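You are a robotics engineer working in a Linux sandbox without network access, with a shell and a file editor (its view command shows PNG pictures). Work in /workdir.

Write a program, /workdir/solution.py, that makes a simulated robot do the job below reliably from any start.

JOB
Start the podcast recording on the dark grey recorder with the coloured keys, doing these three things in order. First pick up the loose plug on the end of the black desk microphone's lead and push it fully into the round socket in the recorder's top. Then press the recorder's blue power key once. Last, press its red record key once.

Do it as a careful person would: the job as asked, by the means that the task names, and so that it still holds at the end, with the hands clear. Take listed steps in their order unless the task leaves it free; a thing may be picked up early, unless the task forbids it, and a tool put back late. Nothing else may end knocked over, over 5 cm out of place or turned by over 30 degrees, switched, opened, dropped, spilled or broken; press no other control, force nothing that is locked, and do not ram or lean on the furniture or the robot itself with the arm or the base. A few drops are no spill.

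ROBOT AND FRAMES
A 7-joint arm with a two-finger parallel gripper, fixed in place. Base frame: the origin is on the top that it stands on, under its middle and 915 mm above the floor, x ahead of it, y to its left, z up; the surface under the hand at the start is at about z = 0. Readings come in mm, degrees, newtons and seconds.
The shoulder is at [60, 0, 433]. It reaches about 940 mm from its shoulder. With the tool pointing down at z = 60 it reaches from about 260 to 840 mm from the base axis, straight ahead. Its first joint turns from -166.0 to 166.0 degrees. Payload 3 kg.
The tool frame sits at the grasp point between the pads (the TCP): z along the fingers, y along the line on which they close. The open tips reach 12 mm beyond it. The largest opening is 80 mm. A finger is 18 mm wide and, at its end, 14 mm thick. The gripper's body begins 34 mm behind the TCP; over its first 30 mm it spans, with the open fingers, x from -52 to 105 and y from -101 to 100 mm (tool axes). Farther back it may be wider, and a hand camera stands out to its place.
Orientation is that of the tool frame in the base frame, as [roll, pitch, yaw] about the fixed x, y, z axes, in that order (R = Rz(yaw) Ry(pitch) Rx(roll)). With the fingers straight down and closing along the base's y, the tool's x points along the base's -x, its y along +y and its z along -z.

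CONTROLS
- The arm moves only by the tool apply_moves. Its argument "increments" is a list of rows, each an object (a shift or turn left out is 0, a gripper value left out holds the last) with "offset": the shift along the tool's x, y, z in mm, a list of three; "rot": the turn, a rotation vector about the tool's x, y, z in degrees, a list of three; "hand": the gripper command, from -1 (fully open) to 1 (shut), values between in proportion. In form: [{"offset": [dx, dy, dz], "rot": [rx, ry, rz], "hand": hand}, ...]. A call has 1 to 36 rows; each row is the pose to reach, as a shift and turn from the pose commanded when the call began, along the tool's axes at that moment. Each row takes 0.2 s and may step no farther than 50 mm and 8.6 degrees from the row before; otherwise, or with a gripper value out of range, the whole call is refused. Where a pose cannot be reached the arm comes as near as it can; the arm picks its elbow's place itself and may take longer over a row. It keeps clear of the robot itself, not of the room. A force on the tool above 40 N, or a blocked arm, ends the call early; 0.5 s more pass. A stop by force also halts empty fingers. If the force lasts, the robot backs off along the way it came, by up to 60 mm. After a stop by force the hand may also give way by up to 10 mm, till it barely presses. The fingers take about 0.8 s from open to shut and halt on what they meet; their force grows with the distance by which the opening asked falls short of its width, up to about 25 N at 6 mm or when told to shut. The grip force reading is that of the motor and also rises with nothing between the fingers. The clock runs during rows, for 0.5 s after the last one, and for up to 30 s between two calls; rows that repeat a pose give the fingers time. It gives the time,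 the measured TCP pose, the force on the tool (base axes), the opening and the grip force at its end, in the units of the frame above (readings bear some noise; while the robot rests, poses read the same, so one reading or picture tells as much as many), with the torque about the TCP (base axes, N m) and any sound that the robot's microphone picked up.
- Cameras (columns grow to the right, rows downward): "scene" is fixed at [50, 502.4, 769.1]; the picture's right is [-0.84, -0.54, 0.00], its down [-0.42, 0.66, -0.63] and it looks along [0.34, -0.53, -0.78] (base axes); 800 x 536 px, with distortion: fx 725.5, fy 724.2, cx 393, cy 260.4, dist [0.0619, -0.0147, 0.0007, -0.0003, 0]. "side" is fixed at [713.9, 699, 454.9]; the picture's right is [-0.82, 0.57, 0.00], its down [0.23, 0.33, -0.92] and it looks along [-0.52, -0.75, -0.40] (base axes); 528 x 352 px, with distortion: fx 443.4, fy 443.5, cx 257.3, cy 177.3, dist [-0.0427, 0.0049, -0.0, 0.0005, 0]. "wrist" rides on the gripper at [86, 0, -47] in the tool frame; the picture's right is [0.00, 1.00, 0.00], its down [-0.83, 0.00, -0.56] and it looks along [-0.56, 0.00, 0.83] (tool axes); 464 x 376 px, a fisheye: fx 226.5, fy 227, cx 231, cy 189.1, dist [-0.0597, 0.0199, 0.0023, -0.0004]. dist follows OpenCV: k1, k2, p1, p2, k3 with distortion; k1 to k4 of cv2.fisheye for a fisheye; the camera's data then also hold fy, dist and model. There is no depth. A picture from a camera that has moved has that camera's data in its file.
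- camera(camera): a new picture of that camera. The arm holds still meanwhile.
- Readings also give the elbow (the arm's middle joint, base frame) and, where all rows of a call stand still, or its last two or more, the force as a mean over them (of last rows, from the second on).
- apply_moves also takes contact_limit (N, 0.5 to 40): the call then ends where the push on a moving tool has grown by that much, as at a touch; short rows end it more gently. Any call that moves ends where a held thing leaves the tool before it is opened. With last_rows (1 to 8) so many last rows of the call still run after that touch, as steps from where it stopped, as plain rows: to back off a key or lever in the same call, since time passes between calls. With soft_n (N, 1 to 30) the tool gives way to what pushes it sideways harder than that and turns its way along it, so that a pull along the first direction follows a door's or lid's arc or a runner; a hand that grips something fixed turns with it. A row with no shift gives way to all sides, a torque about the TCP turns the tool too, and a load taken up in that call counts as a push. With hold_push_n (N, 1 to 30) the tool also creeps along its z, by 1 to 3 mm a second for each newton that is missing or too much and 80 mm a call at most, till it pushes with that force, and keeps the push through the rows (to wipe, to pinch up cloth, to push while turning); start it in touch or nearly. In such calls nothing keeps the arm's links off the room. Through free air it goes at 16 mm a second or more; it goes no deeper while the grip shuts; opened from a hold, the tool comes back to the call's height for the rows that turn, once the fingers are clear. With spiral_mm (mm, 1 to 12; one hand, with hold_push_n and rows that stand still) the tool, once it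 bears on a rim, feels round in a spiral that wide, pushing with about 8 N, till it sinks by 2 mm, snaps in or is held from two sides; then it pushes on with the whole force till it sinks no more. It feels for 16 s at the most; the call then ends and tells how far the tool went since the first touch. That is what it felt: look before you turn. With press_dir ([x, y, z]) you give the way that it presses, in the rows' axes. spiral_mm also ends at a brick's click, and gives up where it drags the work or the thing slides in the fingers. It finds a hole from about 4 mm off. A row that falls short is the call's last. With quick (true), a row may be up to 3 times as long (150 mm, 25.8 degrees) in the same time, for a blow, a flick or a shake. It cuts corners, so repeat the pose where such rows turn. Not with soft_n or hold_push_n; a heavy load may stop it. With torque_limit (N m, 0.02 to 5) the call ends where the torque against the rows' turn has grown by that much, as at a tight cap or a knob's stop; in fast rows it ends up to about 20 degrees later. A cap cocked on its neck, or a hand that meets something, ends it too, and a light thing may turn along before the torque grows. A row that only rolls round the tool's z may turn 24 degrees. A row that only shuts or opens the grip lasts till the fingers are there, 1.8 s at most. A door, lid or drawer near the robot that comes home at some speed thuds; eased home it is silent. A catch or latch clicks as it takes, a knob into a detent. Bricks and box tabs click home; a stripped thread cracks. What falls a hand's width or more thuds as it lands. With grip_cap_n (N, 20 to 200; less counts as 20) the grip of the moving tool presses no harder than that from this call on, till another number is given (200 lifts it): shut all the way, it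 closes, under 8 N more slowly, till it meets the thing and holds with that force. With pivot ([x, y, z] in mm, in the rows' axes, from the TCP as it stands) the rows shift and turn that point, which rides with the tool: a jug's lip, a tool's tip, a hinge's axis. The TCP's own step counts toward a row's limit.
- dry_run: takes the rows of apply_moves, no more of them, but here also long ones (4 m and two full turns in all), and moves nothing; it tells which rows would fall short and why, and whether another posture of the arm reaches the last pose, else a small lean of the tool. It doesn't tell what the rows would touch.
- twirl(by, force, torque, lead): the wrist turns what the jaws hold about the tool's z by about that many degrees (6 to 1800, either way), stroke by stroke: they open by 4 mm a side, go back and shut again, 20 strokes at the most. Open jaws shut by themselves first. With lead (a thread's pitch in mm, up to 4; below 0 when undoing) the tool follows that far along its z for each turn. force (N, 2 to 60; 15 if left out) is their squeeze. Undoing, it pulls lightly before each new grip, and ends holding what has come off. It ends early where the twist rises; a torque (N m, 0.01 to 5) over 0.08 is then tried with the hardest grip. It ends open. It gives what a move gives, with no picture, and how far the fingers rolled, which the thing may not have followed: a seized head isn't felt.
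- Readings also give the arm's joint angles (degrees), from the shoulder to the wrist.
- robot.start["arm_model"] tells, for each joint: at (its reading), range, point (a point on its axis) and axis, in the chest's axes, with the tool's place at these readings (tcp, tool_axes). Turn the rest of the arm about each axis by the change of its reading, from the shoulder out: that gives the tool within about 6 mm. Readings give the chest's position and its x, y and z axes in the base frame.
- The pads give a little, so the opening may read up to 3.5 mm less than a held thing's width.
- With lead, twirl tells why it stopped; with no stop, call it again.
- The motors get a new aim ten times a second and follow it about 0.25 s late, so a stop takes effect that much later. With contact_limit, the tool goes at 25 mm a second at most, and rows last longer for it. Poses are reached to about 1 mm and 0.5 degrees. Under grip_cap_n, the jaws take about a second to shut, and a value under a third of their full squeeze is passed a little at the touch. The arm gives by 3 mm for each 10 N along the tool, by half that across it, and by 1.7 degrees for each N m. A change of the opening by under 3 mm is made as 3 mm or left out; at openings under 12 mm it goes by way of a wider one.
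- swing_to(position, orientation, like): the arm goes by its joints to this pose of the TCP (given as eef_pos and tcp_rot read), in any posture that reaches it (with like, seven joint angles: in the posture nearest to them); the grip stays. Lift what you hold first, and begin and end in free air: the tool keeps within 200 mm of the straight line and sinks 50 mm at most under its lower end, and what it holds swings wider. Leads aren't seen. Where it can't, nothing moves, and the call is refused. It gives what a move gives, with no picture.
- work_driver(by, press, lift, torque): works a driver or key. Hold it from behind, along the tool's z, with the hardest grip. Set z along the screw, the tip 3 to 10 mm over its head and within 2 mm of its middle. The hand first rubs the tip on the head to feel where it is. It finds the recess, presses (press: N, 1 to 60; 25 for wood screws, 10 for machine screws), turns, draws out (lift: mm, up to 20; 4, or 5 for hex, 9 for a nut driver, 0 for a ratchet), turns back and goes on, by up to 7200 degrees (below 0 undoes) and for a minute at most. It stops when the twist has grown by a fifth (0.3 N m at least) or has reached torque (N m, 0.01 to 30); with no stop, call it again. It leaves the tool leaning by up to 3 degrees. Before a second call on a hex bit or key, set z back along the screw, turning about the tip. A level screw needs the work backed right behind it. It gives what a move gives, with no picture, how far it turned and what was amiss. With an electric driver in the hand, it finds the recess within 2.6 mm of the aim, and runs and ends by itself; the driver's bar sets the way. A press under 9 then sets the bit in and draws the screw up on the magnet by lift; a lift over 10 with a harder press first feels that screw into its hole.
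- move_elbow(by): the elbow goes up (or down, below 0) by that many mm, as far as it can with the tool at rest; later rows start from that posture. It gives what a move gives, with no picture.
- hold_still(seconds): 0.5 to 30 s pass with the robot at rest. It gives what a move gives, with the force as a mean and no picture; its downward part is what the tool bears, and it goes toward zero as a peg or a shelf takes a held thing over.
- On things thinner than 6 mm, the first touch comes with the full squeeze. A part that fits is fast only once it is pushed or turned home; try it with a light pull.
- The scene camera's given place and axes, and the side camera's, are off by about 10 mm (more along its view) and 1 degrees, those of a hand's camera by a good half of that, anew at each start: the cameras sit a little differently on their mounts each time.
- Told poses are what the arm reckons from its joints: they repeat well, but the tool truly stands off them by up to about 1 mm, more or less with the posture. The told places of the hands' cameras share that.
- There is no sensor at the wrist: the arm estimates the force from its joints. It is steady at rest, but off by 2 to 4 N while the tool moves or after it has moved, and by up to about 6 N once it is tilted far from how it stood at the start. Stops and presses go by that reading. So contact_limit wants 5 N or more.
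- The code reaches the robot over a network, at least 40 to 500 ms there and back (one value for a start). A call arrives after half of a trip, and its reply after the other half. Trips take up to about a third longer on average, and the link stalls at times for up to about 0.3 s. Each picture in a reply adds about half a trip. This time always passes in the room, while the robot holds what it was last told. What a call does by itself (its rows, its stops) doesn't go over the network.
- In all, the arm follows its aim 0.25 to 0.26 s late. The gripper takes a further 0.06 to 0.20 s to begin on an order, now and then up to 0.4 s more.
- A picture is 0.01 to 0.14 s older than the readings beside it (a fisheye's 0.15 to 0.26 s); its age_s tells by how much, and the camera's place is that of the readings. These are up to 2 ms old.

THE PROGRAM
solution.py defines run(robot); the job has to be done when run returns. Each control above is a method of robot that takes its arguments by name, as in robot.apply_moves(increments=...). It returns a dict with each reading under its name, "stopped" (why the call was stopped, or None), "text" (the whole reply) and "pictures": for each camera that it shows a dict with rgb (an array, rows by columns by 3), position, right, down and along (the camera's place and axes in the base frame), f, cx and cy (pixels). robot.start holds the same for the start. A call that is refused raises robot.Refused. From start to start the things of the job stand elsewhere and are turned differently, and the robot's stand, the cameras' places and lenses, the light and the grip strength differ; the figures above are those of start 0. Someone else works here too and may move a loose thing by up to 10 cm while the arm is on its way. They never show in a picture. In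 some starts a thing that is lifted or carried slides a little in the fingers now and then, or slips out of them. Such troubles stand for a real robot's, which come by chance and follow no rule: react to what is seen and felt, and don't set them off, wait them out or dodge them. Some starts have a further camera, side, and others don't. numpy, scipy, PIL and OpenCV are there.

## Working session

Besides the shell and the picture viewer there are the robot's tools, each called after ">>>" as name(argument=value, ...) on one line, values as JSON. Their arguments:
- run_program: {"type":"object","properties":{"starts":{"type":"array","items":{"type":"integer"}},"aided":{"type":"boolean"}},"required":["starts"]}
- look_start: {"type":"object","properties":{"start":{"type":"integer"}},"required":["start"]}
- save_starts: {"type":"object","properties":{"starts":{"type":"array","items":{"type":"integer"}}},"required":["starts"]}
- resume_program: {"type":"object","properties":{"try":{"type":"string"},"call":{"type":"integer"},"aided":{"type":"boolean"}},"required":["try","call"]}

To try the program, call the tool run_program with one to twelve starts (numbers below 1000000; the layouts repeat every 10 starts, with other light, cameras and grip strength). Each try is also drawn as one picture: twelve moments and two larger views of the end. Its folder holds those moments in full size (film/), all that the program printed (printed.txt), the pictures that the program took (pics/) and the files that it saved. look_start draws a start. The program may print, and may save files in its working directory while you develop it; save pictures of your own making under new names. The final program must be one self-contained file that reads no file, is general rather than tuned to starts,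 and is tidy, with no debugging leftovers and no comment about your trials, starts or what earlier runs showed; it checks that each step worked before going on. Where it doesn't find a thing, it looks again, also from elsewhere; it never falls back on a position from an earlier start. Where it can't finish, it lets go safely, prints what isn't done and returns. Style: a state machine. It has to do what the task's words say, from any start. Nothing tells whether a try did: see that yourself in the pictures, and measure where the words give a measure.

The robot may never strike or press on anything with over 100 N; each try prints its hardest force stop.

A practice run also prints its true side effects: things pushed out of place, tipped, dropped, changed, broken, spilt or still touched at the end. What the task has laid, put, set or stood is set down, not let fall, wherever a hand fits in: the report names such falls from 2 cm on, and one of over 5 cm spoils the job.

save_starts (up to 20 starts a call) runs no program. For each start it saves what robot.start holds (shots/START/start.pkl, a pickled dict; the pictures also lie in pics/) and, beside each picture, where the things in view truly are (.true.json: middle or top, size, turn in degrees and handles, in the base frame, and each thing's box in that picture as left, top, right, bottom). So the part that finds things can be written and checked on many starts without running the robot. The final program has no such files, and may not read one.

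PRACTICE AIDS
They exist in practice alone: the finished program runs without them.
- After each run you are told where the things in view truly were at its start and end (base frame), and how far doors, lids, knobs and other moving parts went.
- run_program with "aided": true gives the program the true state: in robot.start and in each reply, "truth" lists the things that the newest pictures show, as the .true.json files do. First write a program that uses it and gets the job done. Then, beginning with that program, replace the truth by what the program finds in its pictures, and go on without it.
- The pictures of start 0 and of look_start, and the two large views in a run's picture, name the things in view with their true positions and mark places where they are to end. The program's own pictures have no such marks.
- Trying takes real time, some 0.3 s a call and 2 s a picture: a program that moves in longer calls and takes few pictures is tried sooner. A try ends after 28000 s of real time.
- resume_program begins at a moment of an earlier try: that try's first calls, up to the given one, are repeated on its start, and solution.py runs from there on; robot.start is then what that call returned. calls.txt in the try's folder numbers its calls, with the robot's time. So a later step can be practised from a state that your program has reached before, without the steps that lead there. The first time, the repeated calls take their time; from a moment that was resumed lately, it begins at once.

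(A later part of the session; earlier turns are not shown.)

```bash
cd /workdir && ls && md5sum solution.py solution_v9.py && diff -r src src_v9; cat build.sh; wc -l src/*
```

```text
build.sh
camlib.py
chain.pkl
dev
e.py
ed.py
fin.py
gd.py
held.pkl
ins.pkl
ins.py
kh.pkl
lb.py
lib0.py
micm.py
mkchain.py
mkheld.py
mkins.py
mkset.py
mont.py
o1.txt
o2.txt
pics
probe.py
pv.py
rep.py
rp.py
runs
sets.pkl
shots
sm.py
sm2.py
solution.py
solution_v8_10of10.py
solution_v9.py
src
src_v1
src_v2
src_v3
src_v4
src_v5
src_v6
src_v7
src_v8
src_v9
st.py
start0
t1.py
t10.py
t11.py
t12.py
t13.py
t14.py
t15.py
t16.py
t17.py
t18.py
t19.py
t2.py
t20.py
t21.py
t22.py
t23.py
t24.py
t25.py
t26.py
t27.py
t28.py
t29.py
t3.py
t30.py
t31.py
t32.py
t33.py
t34.py
t35.py
t36.py
t37.py
t38.py
t39.py
t4.py
t40.py
t41.py
t42.py
t43.py
t44.py
t45.py
t46.py
t47.py
t48.py
t49.py
t5.py
t50.py
t51.py
t52.py
t53.py
t54.py
t55.py
t56.py
t57.py
t58.py
t59.py
t6.py
t60.py
t61.py
t62.py
t63.py
t64.py
t65.py
t66.py
t7.py
t8.py
t9.py
tl.py
view
c63b806f40b2d9ec07f99df23201b45b  solution.py
c63b806f40b2d9ec07f99df23201b45b  solution_v9.py
diff -r src/2_vision.py src_v9/2_vision.py
372c372
<     That pose is kept if the plug can't be measured: if it shows end on, or if its lead hides too much of it.
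---
>     A plug that leans far towards the camera shows end on and can't be measured.
377c377
<     options = np.meshgrid(np.arange(-9, 10, 3), np.arange(-9, 9.1, 1), np.arange(-4, 10, 1.0), (-1, 0, 1))
---
>     options = np.meshgrid(np.arange(-27, 28, 3), np.arange(-9, 9.1, 1), np.arange(-4, 10, 1.0), (-1, 0, 1))
386c386
<     score -= 0.015 * ((aside / 5) ** 2 + (slide / 3) ** 2 + (swing / 5) ** 2)
---
>     score -= 0.015 * ((aside / 5) ** 2 + (slide / 3) ** 2 + (swing / 12) ** 2)
392c392
<         return np.concatenate([[axis[1] / 0.02], shift / [4, 1, 1.3], (axis - grip.axis) / 0.04])
---
>         return np.concatenate([[axis[1] / 0.02], shift / [4, 1, 1.3], (axis - grip.axis) / 0.2])
396c396
<     return Plug((plug.foot - tool.p) @ tool.R, plug.axis @ tool.R, plug.quality) if plug.quality > 0.55 else grip
---
>     return Plug((plug.foot - tool.p) @ tool.R, plug.axis @ tool.R, plug.quality)
diff -r src/4_job.py src_v9/4_job.py
83c83
<         """Measure the recorder's place anew; returns whether it has moved, or None if the view can't tell."""
---
>         """Measure the recorder's place anew; returns whether it has moved, or None if it isn't seen."""
87,92c87,88
<         guess, pixels = sighting
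<         recorder, _, misfit = fit_recorder([(view, pixels)], guess, self.eyes.errors)
<         if (np.linalg.norm(recorder.point(*KEYS_MIDDLE) - self.recorder.point(*KEYS_MIDDLE)) < 2.5
<                 and abs(wrap(recorder.yaw - self.recorder.yaw)) < 1.5):
<             return False
<         if len(pixels) < 4 or misfit > 0.7:
---
>         recorder, _, misfit = fit_recorder([(view, sighting[1])], sighting[0], self.eyes.errors)
>         if misfit > 2:
94,95c90,94
<         self.planner.recorder = recorder
<         return True
---
>         moved = (np.linalg.norm(recorder.point(*KEYS_MIDDLE) - self.recorder.point(*KEYS_MIDDLE)) > 2.5
>                  or abs(wrap(recorder.yaw - self.recorder.yaw)) > 1.5)
>         if moved:
>             self.planner.recorder = recorder
>         return moved
#!/bin/bash
cd /workdir
cat src/1_head.py > solution.py; printf '\n\n' >> solution.py; cat src/2_vision.py src/3_arm.py src/4_job.py >> solution.py
if [ -n "$1" ]; then cat dev/helpers.py dev/harness.py >> solution.py; fi
if [ -n "$2" ]; then cat dev/$2.py >> solution.py; fi
python3 -c "import ast;ast.parse(open('solution.py').read())"
  149 src/1_head.py
  462 src/2_vision.py
  356 src/3_arm.py
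  519 src/4_job.py
 1486 total
```

```bash
cd /workdir && cat src/4_job.py
```

```text
# --------------------------------------------------------------------------------------------- job

class Job:
    """A state machine: each state does one step, checks it, and returns the state that comes next."""

    STEPS = {"plug": "plug in the microphone", "power": "press the power key", "record": "press the record key"}
    MOST_VISITS = defaultdict(lambda: 15, inspect_plug=40, aim=25, press_power=6, press_record=6)
    # Where the hand's camera looks in the recorder's frame, with its heading, distance and tilt.
    OVERVIEWS = (((60, -110, 0), -90, 370, 20), ((70, -50, 0), -15, 380, 25))
    CLOSE_VIEWS = (((40, -110, KEY_Z), 20, 205, 0), ((10, 35, KEY_Z), 15, 200, 15), ((-25, -30, KEY_Z), -140, 205, 0))
    # The scores from which a measured plug is worth another look, and from which it is taken to be there.
    LIKELY, SURE = 1.05, 1.33
    CARRY_RADIUS = 215.0
    # With more than this angle between the fingers and the plug, the hand has no room at the socket.
    MOST_PITCH = 85.0
    # Seen from the recorder, the lead should leave the seated plug towards the back, away from the keys.
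    LEAD_AT_SOCKET = 40.0

    def __init__(self, robot):
        self.arm = Arm(robot)
        self.eyes = Eyes(robot, self.arm)
        self.planner = Planner(self.arm, robot.start)
        self.views = [self.eyes.view(camera, picture) for camera, picture in robot.start["pictures"].items()]
        self.visits = Counter()
        self.done = set()
        self.candidates = []
        self.searched = []
        self.plug = None
        self.confirmed = False
        self.lead = None
        self.grip = None
        self.lead_in_hand = 0.0
        self.picked_at = None
        self.misses = 0
        self.doubts = 0
        self.sounds_before = 0

    @property
    def recorder(self):
        return self.planner.recorder

    @property
    def microphone(self):
        return self.planner.microphone

    def run(self):
        state = self.find_recorder
        while state is not None:
            self.visits[state] += 1
            if self.visits[state] > self.MOST_VISITS[state.__name__]:
                state = self.give_up
            try:
                state = state()
            except Blocked as reason:
                print(f"Interrupted in {state.__name__}: {reason}")
                state = self.recover

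    # Looking

    def look_at(self, point, heading, distance, tilt=0.0):
        """Take a wrist picture with a point in its middle, from about this heading."""
        options = []
        for aside, farther in itertools.product((0, 20, -20, 45, -45, 90, -90, 135, -135), (0, 60, 130)):
            axes = hand_axes(heading + aside, tilt)
            eye = point - (distance + farther) * axes @ self.eyes.mount.R[:, 2]
            pose = within_reach(Pose(eye - axes @ self.eyes.mount.p, axes), point)
            here = self.arm.pose
            same = np.linalg.norm(pose.p - here.p) < 40 and angle_between(pose.R[:, 1], here.R[:, 1]) < 15
            options.append((abs(aside) / 5 + farther / 10 + 20 * same, [pose]))
        self.planner.go(options)
        self.arm.grip(FULL_OPENING)
        return self.eyes.look()

    def sight_keys(self, view):
        """The recorder's rough place in a view and the pixels of its keys, or None."""
        guess = spot_recorder(view, self.recorder.origin, 350) or self.recorder
        pixels = measure_keys(view, guess)
        return (guess, pixels) if len(pixels) >= 3 else None

    def track_recorder(self, view):
        """Measure the recorder's place anew; returns whether it has moved, or None if the view can't tell."""
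        sighting = self.sight_keys(view)
        if sighting is None:
            return None
        guess, pixels = sighting
        recorder, _, misfit = fit_recorder([(view, pixels)], guess, self.eyes.errors)
        if (np.linalg.norm(recorder.point(*KEYS_MIDDLE) - self.recorder.point(*KEYS_MIDDLE)) < 2.5
                and abs(wrap(recorder.yaw - self.recorder.yaw)) < 1.5):
            return False
        if len(pixels) < 4 or misfit > 0.7:
            return None
        self.planner.recorder = recorder
        return True

    def locate_microphone(self, views):
        place, score = find_microphone(views, self.recorder, self.recorder.origin, 400)
        self.planner.microphone = place if score > 1.2 else self.microphone

    def microphone_moved(self, views):
        """Whether the microphone shows much better somewhere else than where it was."""
        here, around = (find_microphone(views, self.recorder, self.microphone, half)[1] for half in (16, 128))
        return around > here + 0.8

    def times_searched(self, plug):
        return sum(np.linalg.norm(middle_of(plug) - place) < 40 for place in self.searched)

    def loose_in_socket(self):
        return Plug(self.recorder.point(*SOCKET, LOOSE_Z), UP, 0)

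    # Handling the plug

    def foot_height(self):
        return (self.arm.pose.p + self.arm.pose.R @ self.grip.foot)[2]

    def socket_heading(self):
        return self.recorder.yaw + np.clip(self.LEAD_AT_SOCKET - self.lead_in_hand, -10, 70)

    def stand_off(self):
        """The pose from which the held plug shows against a bare part of the panel, with the keys in view."""
        heading = self.socket_heading()
        return Pose(self.recorder.point(-31, 40, 110) + 41 * level(heading), hand_axes(heading))

    def carry_to(self, goal):
        """Carry the plug round the microphone, high enough for the lead to clear the recorder but stay slack."""
        start, microphone = self.arm.pose, self.microphone
        first, last = bearing_of(start.p - microphone), bearing_of(goal.p - microphone)
        back = bearing_of(self.recorder.point(-10, 38, 0) - microphone)
        h0, h1 = self.arm.heading(), heading_and_lean(goal)[0]
        options = []
        for wider, lower in itertools.product((0, 30, 60), (0, 35, 70)):
            poses = []
            for share in np.linspace(0, 1, 7):
                bearing = first + share * (wrap(last - first) - 10)
                height = np.interp(wrap(bearing - back), (-10, 20, 45, 100), (170, 235, 245, 185))
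                place = microphone + (self.CARRY_RADIUS + wider) * level(bearing)
                poses.append(within_reach(Pose(at_height(place, max(height - lower, 150)),
                                               hand_axes(h0 + share * (h1 - h0)))))
            options.append((wider / 5 + lower / 7, poses + [goal]))
        self.arm.move(*self.planner.go_straight(options)[1:], step=25)

    def bear_down(self, rows, force, **options):
        self.arm.call([self.arm.pose] * rows, hold_push_n=force, press_dir=(-UP @ self.arm.pose.R).tolist(), **options)

    def push_home(self, spiral):
        """Push the plug down, feeling for the hole; returns whether it has snapped in."""
        self.bear_down(5, 24, spiral_mm=spiral)
        return self.arm.heard("snap", self.sounds_before)

    def open_wide(self, pose, widths):
        """Open the fingers to the first of these widths that there is room for in a pose."""
        self.arm.grip(next((width for width in widths if self.planner.room_for(pose, width) > 3), 28))

    def leave_plug(self):
        """Open the fingers and draw them up and back, turning them upright so that no lead stays lying on them."""
        self.open_wide(shifted(self.arm.pose, 15 * UP), (FULL_OPENING, 60, 45))
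        start = self.arm.pose
        back = -unit(start.R[:, 0] * [1, 1, 0])
        upright = start.R @ turn([0, min(angle_between(start.R[:, 0], UP) - 70, 0), 0])
        steps = ((14, 6, start.R), (40, 40, start.R), (50, 40, upright), (100, 40, upright))
        self.arm.move(*(within_reach(Pose(start.p + up * UP + away * back, axes)) for up, away, axes in steps), step=12)

    def ways_in(self, plug, ways, floor):
        """The options for taking hold, from ways of holding that are each a drawback, a side and a pitch."""
        approach = plug.axis if plug.axis[2] > 0.7 else UP
        poses = [(drawback, grasp_pose(plug, toward, pitch, floor)) for drawback, toward, pitch in ways]
        return [(drawback, [within_reach(shifted(pose, 90 * approach)), shifted(pose, 15 * approach), pose])
                for drawback, pose in poses if pose is not None and self.planner.room_for(pose, 28) > 0]

    def close_in(self, over, around, widths):
        """Come down with the fingers open, and shut them."""
        self.open_wide(over, widths)
        self.arm.move(over, step=15, tolerance=1.2)
        self.arm.grip(26)
        self.arm.move(around, step=5)
        self.arm.grip(0)
        self.picked_at = self.arm.pose

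    def slackened(self, pose, rise, most):
        """The pose raised, and brought nearer to the microphone by so much at most, so that the lead stays slack."""
        out = (pose.p - self.microphone) * [1, 1, 0]
        return shifted(pose, rise * UP - np.clip(np.linalg.norm(out) - self.CARRY_RADIUS, 0, most) * unit(out))

    def put_down(self, down):
        """Bring the hand to the pose in which what it holds rests, or else lower it where it is, and let go."""
        start, over = self.arm.pose, within_reach(shifted(down, 45 * UP))
        with contextlib.suppress(Blocked):
            if np.linalg.norm((down.p - start.p)[:2]) > 45:
                if self.recorder.local(start.p)[1] > -RECORDER_HALF[1] - 20:
                    self.arm.move(within_reach(self.slackened(start, max(140 - start.p[2], 0), 50)), step=12)
                    self.carry_to(over)
                else:
                    self.arm.move(within_reach(self.slackened(start, 30, 15)), step=12)
                    self.planner.go_straight([(0, [over])])
                self.arm.move(shifted(down, 15 * UP), step=10)
        floors = self.recorder.floor_under(np.array([self.arm.pose.p, down.p]))
        drop = (self.arm.pose.p[2] - floors[0]) - (down.p[2] - floors[1]) + 2
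        self.arm.call([shifted(self.arm.pose, -share * drop * UP) for share in np.linspace(0, 1, 21)[1:]],
                      contact_limit=7)
        self.leave_plug()

    def put_back(self):
        """Set the plug down about where it was picked up, allowing for how far it has slid out of the fingers."""
        hang = HANG if self.arm.holds_lead() else -(self.picked_at.R @ self.grip.foot)[2]
        rise = max(self.plug.foot[2] + hang - self.picked_at.p[2], 0)
        slack = np.clip(self.planner.room_for(self.picked_at, 45) - 3, 0, 15)
        self.put_down(self.slackened(self.picked_at, rise, slack))

    def press(self, name):
        """Press a key once with the shut fingertips."""
        tries = self.visits[getattr(self, f"press_{name}")] - 1
        spot = self.recorder.key(name) + (6 * level(self.recorder.yaw - 90 * tries) if tries > 1 else 0)
        options = []
        for heading, tilt in itertools.product((-60, -40, -20, -85, -120, -140, 0, 40), (0, 12, 22, 32)):
            axes = hand_axes(self.recorder.yaw + heading, tilt)
            touch = Pose(spot - axes @ [-9 if tilt else 0, 0, 12], axes)
            options.append((abs(heading + 55) / 10 + abs(tilt - 12) / 4,
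                            [within_reach(shifted(touch, 110 * UP)), shifted(touch, 40 * UP), touch]))
        self.arm.grip(0)
        _, near, touch = self.planner.go(options)
        moved = self.track_recorder(self.eyes.look())
        if moved is None or moved:
            return self.check
        self.arm.move(near, shifted(touch, 12 * UP), step=20, tolerance=1)
        since = len(self.arm.sounds)
        heights = (*np.linspace(11.4, -7.8, 33), -7.8, 5, 15)
        self.arm.call([shifted(touch, height * UP) for height in heights], contact_limit=11 + 2 * tries, last_rows=2)
        if self.arm.heard("click", since):
            self.done.add(name)
        self.arm.move(near)
        return self.check

    # States

    def find_recorder(self):
        self.views = self.views or self.eyes.look_from_afar() + [self.eyes.look()]
        self.planner.recorder = next(filter(None, map(spot_recorder, self.views)), None)
        if self.recorder is None:
            sweep = (30, 30, -90, -30, 60)[self.visits[self.find_recorder] % 5 - 1]
            bearing = bearing_of(self.arm.pose.p - SHOULDER) + sweep
            lookout = Pose(at_height(SHOULDER + 400 * level(bearing), 300), hand_axes(bearing + 180))
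            self.arm.move(raised(self.arm.pose, 280), lookout, contact_limit=12)
            self.views = []
            return self.find_recorder
        front = self.recorder.point(0, -110, max(self.arm.pose.p[2], 280))
        self.arm.move(raised(self.arm.pose, 280), within_reach(Pose(front, self.arm.pose.R)))
        return self.survey

    def survey(self):
        """Measure the recorder's place and the cameras' errors from several sides, and find the microphone."""
        views, sightings, self.views = self.views, [], []
        aside = (0, 20, -20)[(self.visits[self.survey] - 1) % 3]
        for lookouts in (self.OVERVIEWS, self.CLOSE_VIEWS):
            for point, heading, distance, tilt in lookouts:
                view = self.look_at(self.recorder.point(*point), self.recorder.yaw + heading + aside, distance, tilt)
                views.append(view)
                sighting = self.sight_keys(view)
                if sighting:
                    self.planner.recorder = sighting[0]
                    sightings.append((view, sighting[1]))
            views += self.eyes.look_from_afar()
            self.locate_microphone(views)
        if not sightings:
            return self.find_recorder
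        recorder, errors, misfit = fit_recorder(sightings, self.recorder, self.eyes.errors, ["wrist"])
        if len(sightings) < 3 or misfit > 1.5:
            return self.survey
        for view in views:
            sighting = view.tool is None and self.sight_keys(view)
            if sighting:
                _, errors, _ = fit_recorder(sightings + [(view, sighting[1])], recorder, errors, [view.camera])
        self.planner.recorder, self.planner.desk, self.eyes.errors = recorder, self.planner.desk or recorder, errors
        for view in views:
            view.correct(errors.get(view.camera, np.zeros(6)))
        self.locate_microphone(views)
        if self.microphone is None:
            return self.survey
        if "plug" in self.done:
            return self.check
        self.views = views
        return self.find_plug

    def find_plug(self):
        """List the likeliest places of the plug, with those last that have been searched in vain."""
        axes = sum(resting_axes(), [])
        plugs = plug_candidates(self.views, self.recorder, self.microphone, self.microphone, LEAD_LENGTH, axes, 6)
        plugs.sort(key=self.times_searched)
        self.candidates, self.views = self.candidates[:1] + plugs[:3], []
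        return self.inspect_plug

    def inspect_plug(self):
        """Look closely at the likeliest place, and measure the plug and its lead if they are there."""
        if not self.candidates:
            return self.survey
        guess = self.candidates.pop(0)
        aside = (0, 45, -45)[self.times_searched(guess) % 3]
        middle = middle_of(guess)
        self.searched.append(middle)
        toward = bearing_of(self.microphone - middle)
        lookouts = ((bearing_of(SHOULDER - middle), 220, 30), (toward - 50, 190, 0), (toward + 40, 190, 0))
        try:
            views = [self.look_at(middle, heading + aside, distance, tilt) for heading, distance, tilt in lookouts]
        except NoWay:
            return self.inspect_plug
        score, plug = measure_plug(views, self.recorder, self.microphone, middle)
        if score < self.SURE and np.linalg.norm(middle_of(self.loose_in_socket()) - middle) < 60 \
                and sum(socket_filled(view, self.recorder) for view in views) >= 2:
            plug = self.loose_in_socket()
        elif score < self.SURE or np.linalg.norm(middle_of(plug) - middle) > 45:
            if score > self.LIKELY and self.times_searched(plug) < 2:
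                self.candidates.insert(0, plug)
            return self.inspect_plug
        self.confirmed = self.plug is not None and np.linalg.norm(plug.foot - self.plug.foot) < 3
        self.plug, self.lead, self.searched = plug, trace_lead(views, plug, self.recorder, 180)[0], []
        return self.survey if self.microphone_moved(views + self.eyes.look_from_afar()) else self.grasp

    def grasp(self):
        """Take the plug so that the fingers miss the bend of its lead, and the lead doesn't hide it from the camera."""
        plug = self.plug
        near, far = lead_bearings(plug, self.lead)
        standing = plug.axis[2] > 0.7
        ways = [(pitch / 5, -UP, pitch) for pitch in (15, 30, 45, 55, 62, 68, 80, 90, 100)]
        for aside, pitch in itertools.product(range(-50, 51, 10) if standing else (), (15, 25, 5, 35, -5, -15)):
            low, high = sorted([-aside, wrap(far - near) - aside])
            in_the_way = max(abs(aside) - 25, 0) / 3 + max(20 - max(low, -high), 0) / 5
            ways.append((in_the_way + abs(pitch - 15) / 4, level(near + aside), pitch))
        self.candidates = [plug]
        try:
            _, over, around = self.planner.go(self.ways_in(plug, ways, self.recorder.floor_under(plug.foot)))
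            if not self.confirmed and darkness(self.eyes.look(), PLUG, plug.foot, plug.axis, 2) < 0.25:
                return self.inspect_plug
            self.close_in(over, around, (60, 45) if standing else (40,))
        except NoWay:
            return self.fetch
        if not self.arm.holds_plug():
            self.leave_plug()
            return self.inspect_plug
        self.misses, self.planner.leash = 0, LEASH
        self.grip = Plug((plug.foot - self.picked_at.p) @ self.picked_at.R, plug.axis @ self.picked_at.R, 0)
        bend = (self.lead[20] - plug.foot) @ self.picked_at.R @ turn([0, -pitch_of(self.grip), 0])
        self.lead_in_hand = -bearing_of(bend)
        return self.lift if pitch_of(self.grip) < self.MOST_PITCH else self.lay_out

    def fetch(self):
        """The hand can't take the plug where it is: take it by its lead instead."""
        options = []
        for index, sense in itertools.product(range(5, len(self.lead) - 1, 4), (1, -1)):
            along = sense * unit(self.lead[index + 1] - self.lead[index - 1])
            piece = Plug(self.lead[index] - GRIP_HEIGHT * along, along, 0)
            ways = [(index / 2 + abs(pitch - 90) / 5, -UP, pitch) for pitch in (90, 75, 60, 105, 120)]
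            options += self.ways_in(piece, ways, self.recorder.floor_under(self.lead[index]) - 1)
        _, over, around = self.planner.go(options)
        self.close_in(over, around, (30,))
        if not self.arm.holds_lead():
            self.leave_plug()
            return self.inspect_plug
        self.planner.leash = LEASH + 15 - 4 * np.linalg.norm(self.lead - around.p, axis=1).argmin()
        return self.lay_out

    def lay_out(self):
        """Lay the plug down in the open, turned so that the hand can then take it from behind."""
        was = at_height(middle_of(self.plug), self.recorder.floor_under(self.picked_at.p))
        self.planner.leash -= 40
        options = []
        for x, y, aside in itertools.product((-50, 10, 70), (-175, -220, -265), range(-150, 151, 30)):
            place = self.recorder.point(x, y, 0)
            swing = turn([0, 0, aside])
            bearing = bearing_of(self.lead[10] - was) + aside
            laid = [Plug(place + PLUG_RADIUS * UP - PLUG_LENGTH / 2 * axis, axis, 0)
                    for axis in level(bearing + np.array([-15, 15]))]
            awkward = min(self.planner.any_way([grasp_pose(plug, -UP, 66, 0) for plug in laid])[0], 100)
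            astray = abs(wrap(bearing - bearing_of(self.microphone - place)))
            room = min(box_distance(place, *STAND) - 50, np.linalg.norm(place - was) + 30, 130)
            options.append((awkward / 2 + (abs(aside) + astray) / 30 - room / 5,
                            [Pose(place + swing @ (self.picked_at.p - was), swing @ self.picked_at.R)]))
        (down,), _ = self.planner.choose(options, self.planner.any_way)
        self.put_down(down)
        self.candidates = [Plug(at_height(down.p, 0), UP, 0)]
        return self.inspect_plug

    def lift(self):
        self.arm.move(within_reach(self.slackened(self.arm.pose, 50, 25)), step=12)
        self.grip = fit_held_plug(self.eyes.look(), self.grip)
        return self.carry if self.arm.holds_plug() else self.recover

    def carry(self):
        self.carry_to(self.stand_off())
        return self.aim if self.arm.holds_plug() else self.recover

    def aim(self):
        """Measure once more where the recorder is and how the plug sits in the fingers."""
        self.planner.go_straight([(0, [self.stand_off()])])
        view = self.eyes.look()
        moved = self.track_recorder(view)
        if moved is None:
            self.arm.move(within_reach(Pose(self.recorder.point(-10, -20, 170), hand_axes(self.recorder.yaw + 10))))
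            moved = self.track_recorder(self.eyes.look())
        if moved is None:
            return self.set_down
        if moved:
            self.arm.move(raised(self.arm.pose, 150))
            return self.aim
        self.grip = fit_held_plug(view, self.grip)
        return self.insert

    def insert(self):
        options = []
        for aside, slant in itertools.product((0, -20, 20, -45, 40, 60, -70, 80, 100), (0, -4, -8)):
            axes = hand_axes(self.socket_heading() + aside, pitch_of(self.grip) + slant)
            seated = Pose(self.recorder.point(*SOCKET, SEAT_Z) - axes @ self.grip.foot, axes)
            options.append((abs(aside) / 5 - slant, [shifted(seated, rise * UP) for rise in (38, 20, 0)]))
        try:
            _, above, _ = self.planner.go_straight(options)
        except NoWay:
            return self.lay_out
        self.arm.move(above, step=9, tolerance=0.8)
        self.sounds_before = len(self.arm.sounds)
        if self.push_home(5 if self.misses == 0 else 8):
            return self.release
        if not self.arm.holds_plug():
            return self.recover
        return self.rock if self.foot_height() < RIM_Z - 4 else self.withdraw

    def rock(self):
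        """The plug is in the socket's mouth but jams: rock it, pushing at each slant, and go on where it gives."""
        slant, targets = 0, [-6, 6, -12, 12]
        for _ in range(5):
            target, height = targets.pop(0), self.foot_height()
            mouth = self.recorder.point(*SOCKET, RIM_Z - 4)
            swings = np.linspace(0, target - slant, math.ceil(abs(target - slant) / 2) + 1)[1:]
            self.arm.call([turned_about(self.arm.pose, mouth, [0, swing, 0]) for swing in swings])
            slant = target
            if self.push_home(1):
                return self.release
            if not self.arm.holds_plug():
                return self.recover
            if self.foot_height() < height - 1.5 and abs(slant) < 15:
                targets = [slant + math.copysign(6, slant)] + [other for other in targets if other * slant < 0]
            if not targets:
                break
        return self.withdraw

    def withdraw(self):
        self.misses += 1
        self.arm.move(shifted(self.arm.pose, (RIM_Z + 22 - self.foot_height()) * UP), step=8)
        if not self.arm.holds_plug():
            return self.recover
        return self.aim if self.misses < 3 else self.set_down

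    def set_down(self):
        """Put the plug back where it was, to take it anew."""
        self.put_back()
        return self.survey

    def release(self):
        """Push once more, giving way sideways so that the plug can right itself, and let go."""
        self.done.add("plug")
        self.sounds_before, self.doubts = len(self.arm.sounds), 0
        self.bear_down(18, 22, soft_n=2)
        self.leave_plug()
        return self.check

    def check(self):
        """See that the plug sits in the socket, and where the recorder and the microphone are now."""
        aside = (0, 30, -30)[(self.visits[self.check] - 1) % 3]
        view = self.look_at(self.recorder.point(-30, 20, 70), self.recorder.yaw - 70 + aside, 200)
        if self.track_recorder(view) is None or self.microphone_moved([view] + self.eyes.look_from_afar()):
            return self.survey
        self.doubts = 0 if socket_filled(view, self.recorder) else self.doubts + 1
        if self.arm.heard("pop", self.sounds_before) or self.doubts == 2:
            self.done.discard("plug")
            self.candidates = [self.loose_in_socket()]
            return self.survey
        if self.doubts:
            return self.check
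        if "power" not in self.done:
            return self.press_power
        return self.press_record if "record" not in self.done else self.finish

    def press_power(self):
        return self.press("power")

    def press_record(self):
        return self.press("record")

    def recover(self):
        """Get clear after a move was cut short or the plug was lost, and take stock."""
        if self.recorder is None:
            return self.find_recorder
        carrying = self.arm.hand == 1 and "plug" not in self.done
        if carrying:
            self.arm.call([self.arm.pose] * 4)
            if self.arm.holds_plug():
                self.arm.move(within_reach(shifted(self.arm.pose, 30 * UP)), step=10)
                return self.carry if self.visits[self.recover] % 2 else self.set_down
            if self.arm.holds_lead():
                return self.set_down
            self.arm.grip(FULL_OPENING)
            self.candidates = [Plug(at_height(self.arm.pose.p, self.recorder.floor_under(self.arm.pose.p)), UP, 0)]
        self.arm.move(raised(self.arm.pose, TRAVEL_HEIGHTS[0]), step=15)
        return self.inspect_plug if carrying else self.survey

    def finish(self):
        self.look_at(self.recorder.point(0, -20, PANEL_Z), self.recorder.yaw - 70, 280, 10)
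        print("The microphone is plugged in, and the power key and the record key have each been pressed once.")

    def give_up(self):
        with contextlib.suppress(Blocked):
            if self.arm.holds_plug() or self.arm.holds_lead():
                self.put_back()
        with contextlib.suppress(Blocked):
            self.arm.move(raised(self.arm.pose, TRAVEL_HEIGHTS[0]), step=15)
        left = [text for step, text in self.STEPS.items() if step not in self.done]
        print("Not done: " + ", ".join(left or ["check the result and move clear"]) + ".")


def run(robot):
    Job(robot).run()
```

```bash
cd /workdir && cat src/1_head.py src/3_arm.py
```

```text
"""Plug the desk microphone into the podcast recorder, switch the recorder on and start recording.

Lengths are in mm and angles in degrees. A "heading" is the direction, seen from above, of the tool's
x axis, which is the side of the hand that carries the camera.
"""
import contextlib
import itertools
import math
from collections import Counter, defaultdict, namedtuple

import cv2
import numpy as np
from scipy.ndimage import gaussian_filter1d
from scipy.optimize import least_squares
from scipy.spatial.transform import Rotation

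# The recorder in its own frame: x to the operator's right, y towards its back, z up from the desk.
RECORDER_HALF = np.array([125.0, 95.0])
PANEL_Z = 43.0
KEY_Z = 46.0
KEY_RADIUS = 12.0
KEYS = {"power": (95, -18), "record": (15, -60), "play": (95, -60), "erase": (15, -18), "stop": (55, -60)}
KEYS_MIDDLE = (55, -39, KEY_Z)
SOCKET = (-90, 55)
RIM_Z = 61.0
# The height of the plug's foot when it is pushed home, and when it only rests in the socket.
SEAT_Z = 45.0
LOOSE_Z = 54.0
FADERS = ((-90, -62), (-45, -62))
# Behind the recorder there is a row of bottles, and a shelf above them.
BACK_ROW = 215.0
SHELF = ((-1000, 185, 440), (1000, 400, 700))

# Round bodies: places along their sides, as (height, radius, change of radius with height), and the
# height of a shoulder above which they look lighter.
Shape = namedtuple("Shape", "foot_radius stations shoulder", defaults=[None])
PLUG_RADIUS = 9.5
PLUG_LENGTH = 50.0
PLUG_SHOULDER = 35.0
PLUG = Shape(PLUG_RADIUS, [(h, PLUG_RADIUS, 0) for h in (3, 7, 11, 15, 20, 25, 30)]
             + [(h, PLUG_RADIUS - 0.3 * (h - PLUG_SHOULDER), -0.3) for h in (38, 42, 46)])
HELD_PLUG = Shape(9.3, [(h, 9.3, 0) for h in (2, 4, 6, 8, 10, 12, 14, 16)], PLUG_SHOULDER)
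MICROPHONE = Shape(55, [(5, 55, 0), (45, 7.5, 0), (62, 7.5, 0), (100, 16, 0.2), (128, 21, 0.12),
                        (152, 24, 0.1), (195, 29, 0), (212, 29, 0)])
MICROPHONE_TOP = 237.0
LEAD_RADIUS = 3.0
LEAD_LENGTH = 500.0
# The lead leaves the microphone at its back. It pulls once the plug's top is LEASH away from LEAD_ROOT, which is
# given from the microphone's middle in the recorder's axes.
LEAD_ROOT = (-35, 80, 10)
LEASH = 400.0

# The robot. The wrist can't turn through the heading that is WRIST_GAP left of straight out from the shoulder.
SHOULDER = np.array([60.0, 0.0, 433.0])
STAND = ((-220, -132, 0), (145, 215, 100))
WRIST_GAP = 45.0
WRIST_BEHIND, WRIST_ASIDE = 207.0, 88.0
WRIST_REACH = (235.0, 690.0)
FULL_OPENING = 80.0
GRIP_HEIGHT = 33.0
HANG = 65.0
TRAVEL_HEIGHTS = (170, 225, 285)
MOST_RISK = 30.0

UP = np.array([0.0, 0.0, 1.0])

Pose = namedtuple("Pose", "p R")
Plug = namedtuple("Plug", "foot axis quality")


# ---------------------------------------------------------------------------------------- geometry

def unit(v):
    return v / np.maximum(np.linalg.norm(v, axis=-1, keepdims=True), 1e-9)


def dot(a, b):
    return np.sum(a * b, axis=-1)


def turn(rotation_vector):
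    return Rotation.from_rotvec(rotation_vector, degrees=True).as_matrix()


def turn_between(start, end):
    """The rotation vector, in the axes of start, that leads to end."""
    return Rotation.from_matrix(start.T @ end).as_rotvec(degrees=True)


def level(bearing):
    """The level unit vector with this bearing."""
    a = np.radians(bearing)
    return np.stack([np.cos(a), np.sin(a), np.zeros_like(a)], axis=-1)


def bearing_of(v):
    return math.degrees(math.atan2(v[1], v[0]))


def wrap(angle):
    return (angle + 180) % 360 - 180


def angle_between(a, b):
    return math.degrees(math.acos(np.clip(unit(a) @ unit(b), -1, 1)))


def at_height(p, z):
    return np.array([p[0], p[1], z], float)


def hand_axes(heading, tilt=0.0):
    """Fingers down; a positive tilt raises the camera's side, so that the wrist leans away from it."""
    return turn([0, 0, heading]) @ np.diag([1.0, -1.0, -1.0]) @ turn([0, tilt, 0])


def box_distance(points, low, high):
    beyond = np.maximum(np.asarray(low) - points, points - np.asarray(high))
    return np.linalg.norm(np.maximum(beyond, 0), axis=-1) + np.minimum(beyond.max(axis=-1), 0)


def post_distance(points, place, low, high):
    nearest = np.c_[np.tile(place[:2], (len(points), 1)), np.clip(points[:, 2], low, high)]
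    return np.linalg.norm(points - nearest, axis=-1)


class Recorder:
    """The recorder's place on the desk."""

    def __init__(self, x, y, yaw):
        self.origin = np.array([x, y, 0.0])
        self.yaw = yaw
        self.axes = turn([0, 0, yaw])

    def point(self, x, y, z):
        return self.origin + self.axes @ np.array([x, y, z], float)

    def local(self, points):
        return (points - self.origin) @ self.axes

    def key(self, name):
        return self.point(*KEYS[name], KEY_Z)

    def floor_under(self, points):
        """The height of what a thing at these places would rest on."""
        on_top = np.all(np.abs(self.local(points)[..., :2]) < RECORDER_HALF, axis=-1)
        return np.where(on_top, PANEL_Z, 0.0)




# --------------------------------------------------------------------------------------------- arm

class Blocked(Exception):
    """A move that should have been free was cut short."""


class NoWay(Blocked):
    """A pose can't be reached, or not without touching things."""


def heading_and_lean(pose):
    """The pose's heading, counted within the range of the wrist's last joint, and the rest of its turn."""
    gap = bearing_of(pose.p - SHOULDER) + WRIST_GAP
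    heading = gap + (bearing_of(pose.R[:, 1]) + 90 - gap) % 360
    return heading, turn_between(hand_axes(heading), pose.R)


def join(poses, step=35.0):
    """The rows that lead in straight lines from the first pose through the others."""
    path = []
    for start, end in zip(poses, poses[1:]):
        (h0, lean0), (h1, lean1) = heading_and_lean(start), heading_and_lean(end)
        if angle_between(start.R[:, 1], end.R[:, 1]) < 65:
            h1 = h0 + wrap(h1 - h0)
        swing = math.hypot(h1 - h0, np.linalg.norm(lean1 - lean0))
        count = math.ceil(max(np.linalg.norm(end.p - start.p) / step, swing / 7) - 0.02)
        for share in np.linspace(0, 1, count + 1)[1:]:
            path.append(Pose(start.p + share * (end.p - start.p),
                             hand_axes(h0 + share * (h1 - h0)) @ turn(lean0 + share * (lean1 - lean0))))
    return path or [poses[-1]]


def shifted(pose, shift):
    return Pose(pose.p + shift, pose.R)


def turned_about(pose, point, rotation_vector):
    """The pose after a turn, given in its own axes, about a point."""
    axes = pose.R @ turn(rotation_vector)
    return Pose(point + axes @ ((pose.p - point) @ pose.R), axes)


def within_reach(pose, pivot=None):
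    """The pose, leaned just so far that the wrist is neither too near to the shoulder nor too far from it."""
    out = unit((pose.p - SHOULDER) * [1, 1, 0])
    for lean in sorted(range(-30, 41), key=abs):
        leaned = turned_about(pose, pose.p if pivot is None else pivot, lean * np.cross(UP, out) @ pose.R)
        fingers = leaned.R[:, 2]
        wrist = leaned.p - WRIST_BEHIND * fingers - WRIST_ASIDE * unit(out - fingers * (out @ fingers))
        if WRIST_REACH[0] < np.linalg.norm(wrist - SHOULDER) < WRIST_REACH[1]:
            return leaned
    return pose


def grasp_pose(plug, toward, pitch, floor):
    """The hand's pose with the plug between its pads, or None if there is no such pose.

    With no pitch the fingers point along the plug and the camera is on its side toward; with some, the wrist
    leans away from that side. The fingertips stay clear of the floor now and of the socket's rim later.
    """
    across = np.cross(toward, plug.axis)
    if np.linalg.norm(across) < 0.5:
        return None
    across = unit(across)
    axes = np.c_[np.cross(across, -plug.axis), across, -plug.axis] @ turn([0, pitch, 0])
    if axes[2, 2] > -0.7:
        return None
    crossing = plug.foot + GRIP_HEIGHT * plug.axis
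    lowest_tip = crossing[2] + 12 * axes[2, 2] - 9 * abs(axes[2, 0])
    return Pose(crossing + max(floor + 2 - lowest_tip, 0) * axes[:, 2] / axes[2, 2], axes)


def raised(pose, height):
    """The pose over this one at a height, or the pose itself if it is about as high already."""
    return pose if pose.p[2] > height - 8 else within_reach(Pose(at_height(pose.p, height), pose.R))


class Arm:
    """The robot's moves and its latest readings."""

    def __init__(self, robot):
        self.robot = robot
        self.hand = -1.0
        self.sounds = []
        self.read(robot.start)

    def read(self, reply):
        axes = Rotation.from_euler("xyz", reply["tcp_rot"], degrees=True).as_matrix()
        self.pose = Pose(np.array(reply["eef_pos"], float), axes)
        self.joints = np.array(reply["joint angles"], float)
        self.opening = reply["gripper_width"]
        if reply.get("heard"):
            self.sounds.append(str(reply["heard"]))

    def heading(self):
        """The heading, counted as the wrist stands now, and kept away from the ends of the last joint's range."""
        gap = bearing_of(self.pose.p - SHOULDER) + WRIST_GAP
        rough = gap + 180 - WRIST_GAP - self.joints[6]
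        return np.clip(rough + wrap(heading_and_lean(self.pose)[0] - rough), gap + 20, gap + 340)

    def heard(self, sound, since):
        return any(sound in entry for entry in self.sounds[since:])

    def order(self, control, **arguments):
        """Use one of the robot's controls; returns why it stopped early, or None."""
        try:
            reply = control(**arguments)
        except self.robot.Refused as refusal:
            raise Blocked(refusal) from refusal
        self.read(reply)
        return reply["stopped"]

    def call(self, path, **options):
        """Go through the poses in one call; returns why it stopped early, or None."""
        rows = [{"offset": ((pose.p - self.pose.p) @ self.pose.R).tolist(),
                 "rot": turn_between(self.pose.R, pose.R).tolist(), "hand": self.hand} for pose in path]
        return self.order(self.robot.apply_moves, increments=rows, **options)

    def follow(self, path, tolerance=4.0, **options):
        """Go along a path that should be free, and come to rest at its end."""
        for part in np.array_split(np.arange(len(path)), math.ceil(len(path) / 20)):
            rows = [path[i] for i in part]
            stop = self.call(rows + rows[-1:] * (2 if part[-1] == len(path) - 1 else 0), **options)
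            if stop:
                raise Blocked(stop)
        if np.linalg.norm(self.pose.p - path[-1].p) > tolerance:
            stop = self.call(join([self.pose, path[-1]], 10) + path[-1:] * 2, **options)
            if stop:
                raise Blocked(stop)
            if np.linalg.norm(self.pose.p - path[-1].p) > 12:
                raise NoWay("a pose is out of reach")

    def move(self, *poses, step=35.0, **options):
        self.follow(join([self.pose, *poses], step), **options)

    def swing(self, goal, joints):
        """Go to a pose by the joints, ending in the given posture."""
        angles = Rotation.from_matrix(goal.R).as_euler("xyz", degrees=True)
        stop = self.order(self.robot.swing_to, position=goal.p.tolist(), orientation=angles.tolist(),
                          like=joints.tolist())
        if stop:
            raise Blocked(stop)

    def grip(self, opening):
        hand = 1 - 2 * opening / FULL_OPENING
        if hand != self.hand:
            self.hand = hand
            self.call([self.pose] * 3)

    def holds_plug(self):
        return self.hand == 1 and abs(self.opening - 2 * PLUG_RADIUS + 1) < 3.5

    def holds_lead(self):
        return self.hand == 1 and 2 < self.opening and not self.holds_plug()


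class Linkage:
    """The arm's kinematics, and its bulk as a set of spheres."""

    # Spheres in the tool's frame, as x, y, z and radius. Those of the fingers cover every opening.
    FINGERS = np.array([(0, y, -8, 22) for y in (-38, 0, 38)], float)
    HAND = np.array([(x, y, -44, 10) for x in (-20, 20) for y in (-91, -45, 0, 45, 91)]
                    + [(-42, 0, -44, 10), (60, 0, -44, 10), (95, -15, -44, 10), (95, 15, -44, 10), (72, 0, -68, 33),
                       (0, -66, -72, 35), (0, 66, -72, 35), (0, 0, -125, 52), (0, 0, -200, 55), (0, 0, -255, 50)],
                    float)

    def __init__(self, start):
        model = start["arm_model"]
        chest, axes = np.array(start["chest position"]), np.array(start["chest axes"])
        self.zero = np.array(model["at"])
        self.limits = np.array(model["range"]).T + [[2], [-2]]
        self.points = chest + np.array(model["point"]) @ axes
        self.axes = unit(np.array(model["axis"]) @ axes)
        self.tool = Pose(chest + np.array(model["tcp"]) @ axes, (np.array(model["tool_axes"]) @ axes).T)

    def forward(self, joints):
        """The tool's pose, and a point on each joint's axis with its direction."""
        rotation, shift = np.eye(3), np.zeros(3)
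        points, axes = [], []
        for point, axis, own in zip(self.points, self.axes, turn(self.axes * (joints - self.zero)[:, None])):
            points.append(rotation @ point + shift)
            axes.append(rotation @ axis)
            shift = shift + rotation @ (point - own @ point)
            rotation = rotation @ own
        return Pose(rotation @ self.tool.p + shift, rotation @ self.tool.R), np.array(points), np.array(axes)

    def track(self, joints, goal):
        """The joint angles that reach a nearby pose with least motion, and by how much they miss it."""
        for _ in range(10):
            tool, points, axes = self.forward(joints)
            miss = np.r_[(goal.p - tool.p) / 1000, np.radians(tool.R @ turn_between(tool.R, goal.R))]
            if np.linalg.norm(miss) < 1e-3:
                break
            jacobian = np.r_[np.cross(axes, tool.p - points).T / 1000, axes.T]
            change = jacobian.T @ np.linalg.solve(jacobian @ jacobian.T + 4e-4 * np.eye(6), miss)
            joints = np.clip(joints + np.degrees(change) / max(1, 2 * np.abs(change).max()), *self.limits)
        return joints, 1000 * np.linalg.norm(miss)

    def track_all(self, joints, path):
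        """The joint angles at the start of a path and at each of its poses, and the worst miss."""
        postures, worst = [joints], 0.0
        for pose in path:
            joints, miss = self.track(joints, pose)
            postures.append(joints)
            worst = max(worst, miss)
        return postures, worst

    def posture(self, goal):
        """The joint angles that reach a pose with the elbow up and the forearm little twisted, and their miss."""
        bearing = bearing_of(goal.p - SHOULDER)
        joints = np.array([bearing, 10, 0, 145, 0, 25, 180 + bearing - heading_and_lean(goal)[0]])
        for untwist in (1, 0.5, 0.7, 1):
            joints, miss = self.track(joints * [1, 1, untwist, 1, untwist, 1, 1], goal)
        return joints, miss

    def spheres(self, joints):
        """The centres and radii of the spheres that make up the fingers, the hand and the forearm."""
        tool, points, axes = self.forward(joints)
        elbow, wrist, bulge = points[3], points[4], axes[5]
        forearm = [wrist + share * (elbow - wrist) + aside * bulge
                   for share, aside in ((0, 0), (0, 75), (0.2, 70), (0.4, 45), (0.6, 15), (0.8, 0))]
        hand = np.r_[self.FINGERS, self.HAND]
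        return np.r_[tool.p + hand[:, :3] @ tool.R.T, forearm], np.r_[hand[:, 3], [57] * len(forearm)]


class Planner:
    """Chooses poses and ways that the arm can reach and that keep it clear of the things on the desk."""

    # The room wanted from the desk, the recorder and its knobs; from the robot's stand and column, the things at the
    # back and the microphone; and, while the plug is held, before its lead comes taut.
    MARGINS = np.array([4, 4, 8, 15, 15, 15, 35, 15])

    def __init__(self, arm, start):
        self.arm = arm
        self.linkage = Linkage(start)
        self.recorder = None
        # The recorder's place as first measured, which also tells where the back of the desk is.
        self.desk = None
        self.microphone = None
        self.leash = LEASH

    def clearances(self, centres, radii):
        """Each sphere's distance from each thing, with the things in rows."""
        local, on_desk = self.recorder.local(centres), (self.desk or self.recorder).local(centres)
        knobs = [post_distance(local, place, 0, RIM_Z - 13) - 13 for place in (SOCKET, *FADERS)]
        microphone = (np.full(len(centres), 1000.0) if self.microphone is None
                      else post_distance(centres, self.microphone, 0, MICROPHONE_TOP - 25) - 29)
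        return np.array([centres[:, 2], box_distance(local, [*-RECORDER_HALF, 0], [*RECORDER_HALF, KEY_Z]),
                         np.min(knobs, axis=0), box_distance(centres, *STAND),
                         post_distance(centres, SHOULDER, 0, SHOULDER[2]) - 80,
                         np.minimum(BACK_ROW - on_desk[:, 1], box_distance(on_desk, *SHELF)), microphone]) - radii

    def room_for(self, pose, opening):
        """How far the hand, with its fingers this far apart, would be from the nearest thing."""
        fingers = [(0, side * (opening / 2 + y), z, 8) for side in (-1, 1) for y, z in ((7, 4), (13, -18))]
        spheres = np.r_[fingers, self.linkage.HAND]
        return self.clearances(pose.p + spheres[:, :3] @ pose.R.T, spheres[:, 3]).min()

    def gaps(self, joints):
        """The room that is left in a posture, in the order of MARGINS. The fingers may touch the desk and recorder."""
        centres, radii = self.linkage.spheres(joints)
        clearances = self.clearances(centres, radii)
        clearances[:3, :len(self.linkage.FINGERS)] = 1000
        stretch = 0
        if self.arm.holds_plug() or self.arm.holds_lead():
            stretch = np.linalg.norm(centres[1] + 9 * UP - self.microphone - self.desk.axes @ LEAD_ROOT)
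        return np.append(clearances.min(axis=1), self.leash - stretch)

    def risk(self, postures, miss):
        """By how much, in all, the arm would lack room in these postures, miss its poses or twist its forearm."""
        gaps = np.array([self.gaps(joints) for joints in postures])
        cost = np.maximum(self.MARGINS - gaps, 0) + 5 * np.maximum(-gaps, 0)
        allowed = np.where(cost[0] > 0, 1.1 * cost[0] + 3, 0)
        twist = max(abs(postures[-1][4]) - 70, 0) / 8
        return np.maximum(cost.max(axis=0) - allowed, cost[-1]).sum() + 3 * max(miss - 2, 0) + twist

    def any_way(self, poses):
        """The risk of being at each of the poses, however the arm gets there."""
        return sum(self.risk([joints], miss) for joints, miss in map(self.linkage.posture, poses)), None

    def straight_way(self, poses):
        """The risk of going through the poses in straight lines, and that way."""
        return self.risk(*self.linkage.track_all(self.arm.joints, join([self.arm.pose, *poses]))), None

    def high_way(self, poses):
        """The least risky way to the first pose by rising, swinging and coming down; the rest go straight on."""
        ways = []
        for height in TRAVEL_HEIGHTS:
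            leave, arrive = raised(self.arm.pose, height), raised(poses[0], height)
            rising, miss_up = self.linkage.track_all(self.arm.joints, join([self.arm.pose, leave]))
            joints, miss_over = self.linkage.posture(arrive)
            swinging = list(np.linspace(rising[-1], joints, 2 + int(np.abs(joints - rising[-1]).max() / 10)))
            sinking, miss_down = self.linkage.track_all(joints, join([arrive, *poses]))
            lowest = min(self.linkage.forward(posture)[0].p[2] for posture in swinging)
            risk = self.risk(rising + swinging + sinking, max(miss_up, miss_over, miss_down))
            ways.append((risk + max(TRAVEL_HEIGHTS[0] - 15 - lowest, 0), (leave, arrive, joints)))
            if ways[-1][0] < 1:
                break
        return min(ways, key=lambda way: way[0])

    def choose(self, options, way_for):
        """The best of several options, each a drawback and a list of poses; returns its poses and its way."""
        best = (math.inf, None, None)
        for drawback, poses in sorted(options, key=lambda option: option[0]):
            if drawback >= best[0]:
                break
            risk, way = way_for(poses)
            if risk < MOST_RISK and drawback + risk < best[0]:
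                best = (drawback + risk, poses, way)
        if best[1] is None:
            raise NoWay("there is no free way")
        return best[1:]

    def go_straight(self, options):
        """Go straight to the first pose of the best option if that is possible, else over everything."""
        try:
            poses, _ = self.choose(options, self.straight_way)
        except NoWay:
            return self.go(options)
        self.arm.move(poses[0], step=20)
        return poses

    def go(self, options):
        """Go over everything to the first pose of the best option, and return that option's poses."""
        poses, (leave, arrive, joints) = self.choose(options, self.high_way)
        if leave is not self.arm.pose:
            self.arm.move(leave, step=25)
        self.arm.swing(arrive, joints)
        if arrive is not poses[0]:
            self.arm.move(poses[0], step=25)
        return poses


class Eyes:
    """The cameras, with what is known of their errors."""

    def __init__(self, robot, arm):
        self.robot, self.arm = robot, arm
        pictures = robot.start["pictures"]
        self.fixed = [name for name in pictures if name != "wrist"]
        camera = View("wrist", pictures["wrist"]).told
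        self.mount = Pose((camera.p - arm.pose.p) @ arm.pose.R, arm.pose.R.T @ camera.R)
        self.errors = {}

    def view(self, camera, picture):
        view = View(camera, picture, self.mount if camera == "wrist" else None, self.arm.opening)
        view.correct(self.errors.get(camera, np.zeros(6)))
        return view

    def look(self, camera="wrist"):
        return self.view(camera, self.robot.camera(camera=camera)["pictures"][camera])

    def look_from_afar(self):
        return [self.look(camera) for camera in self.fixed]
```

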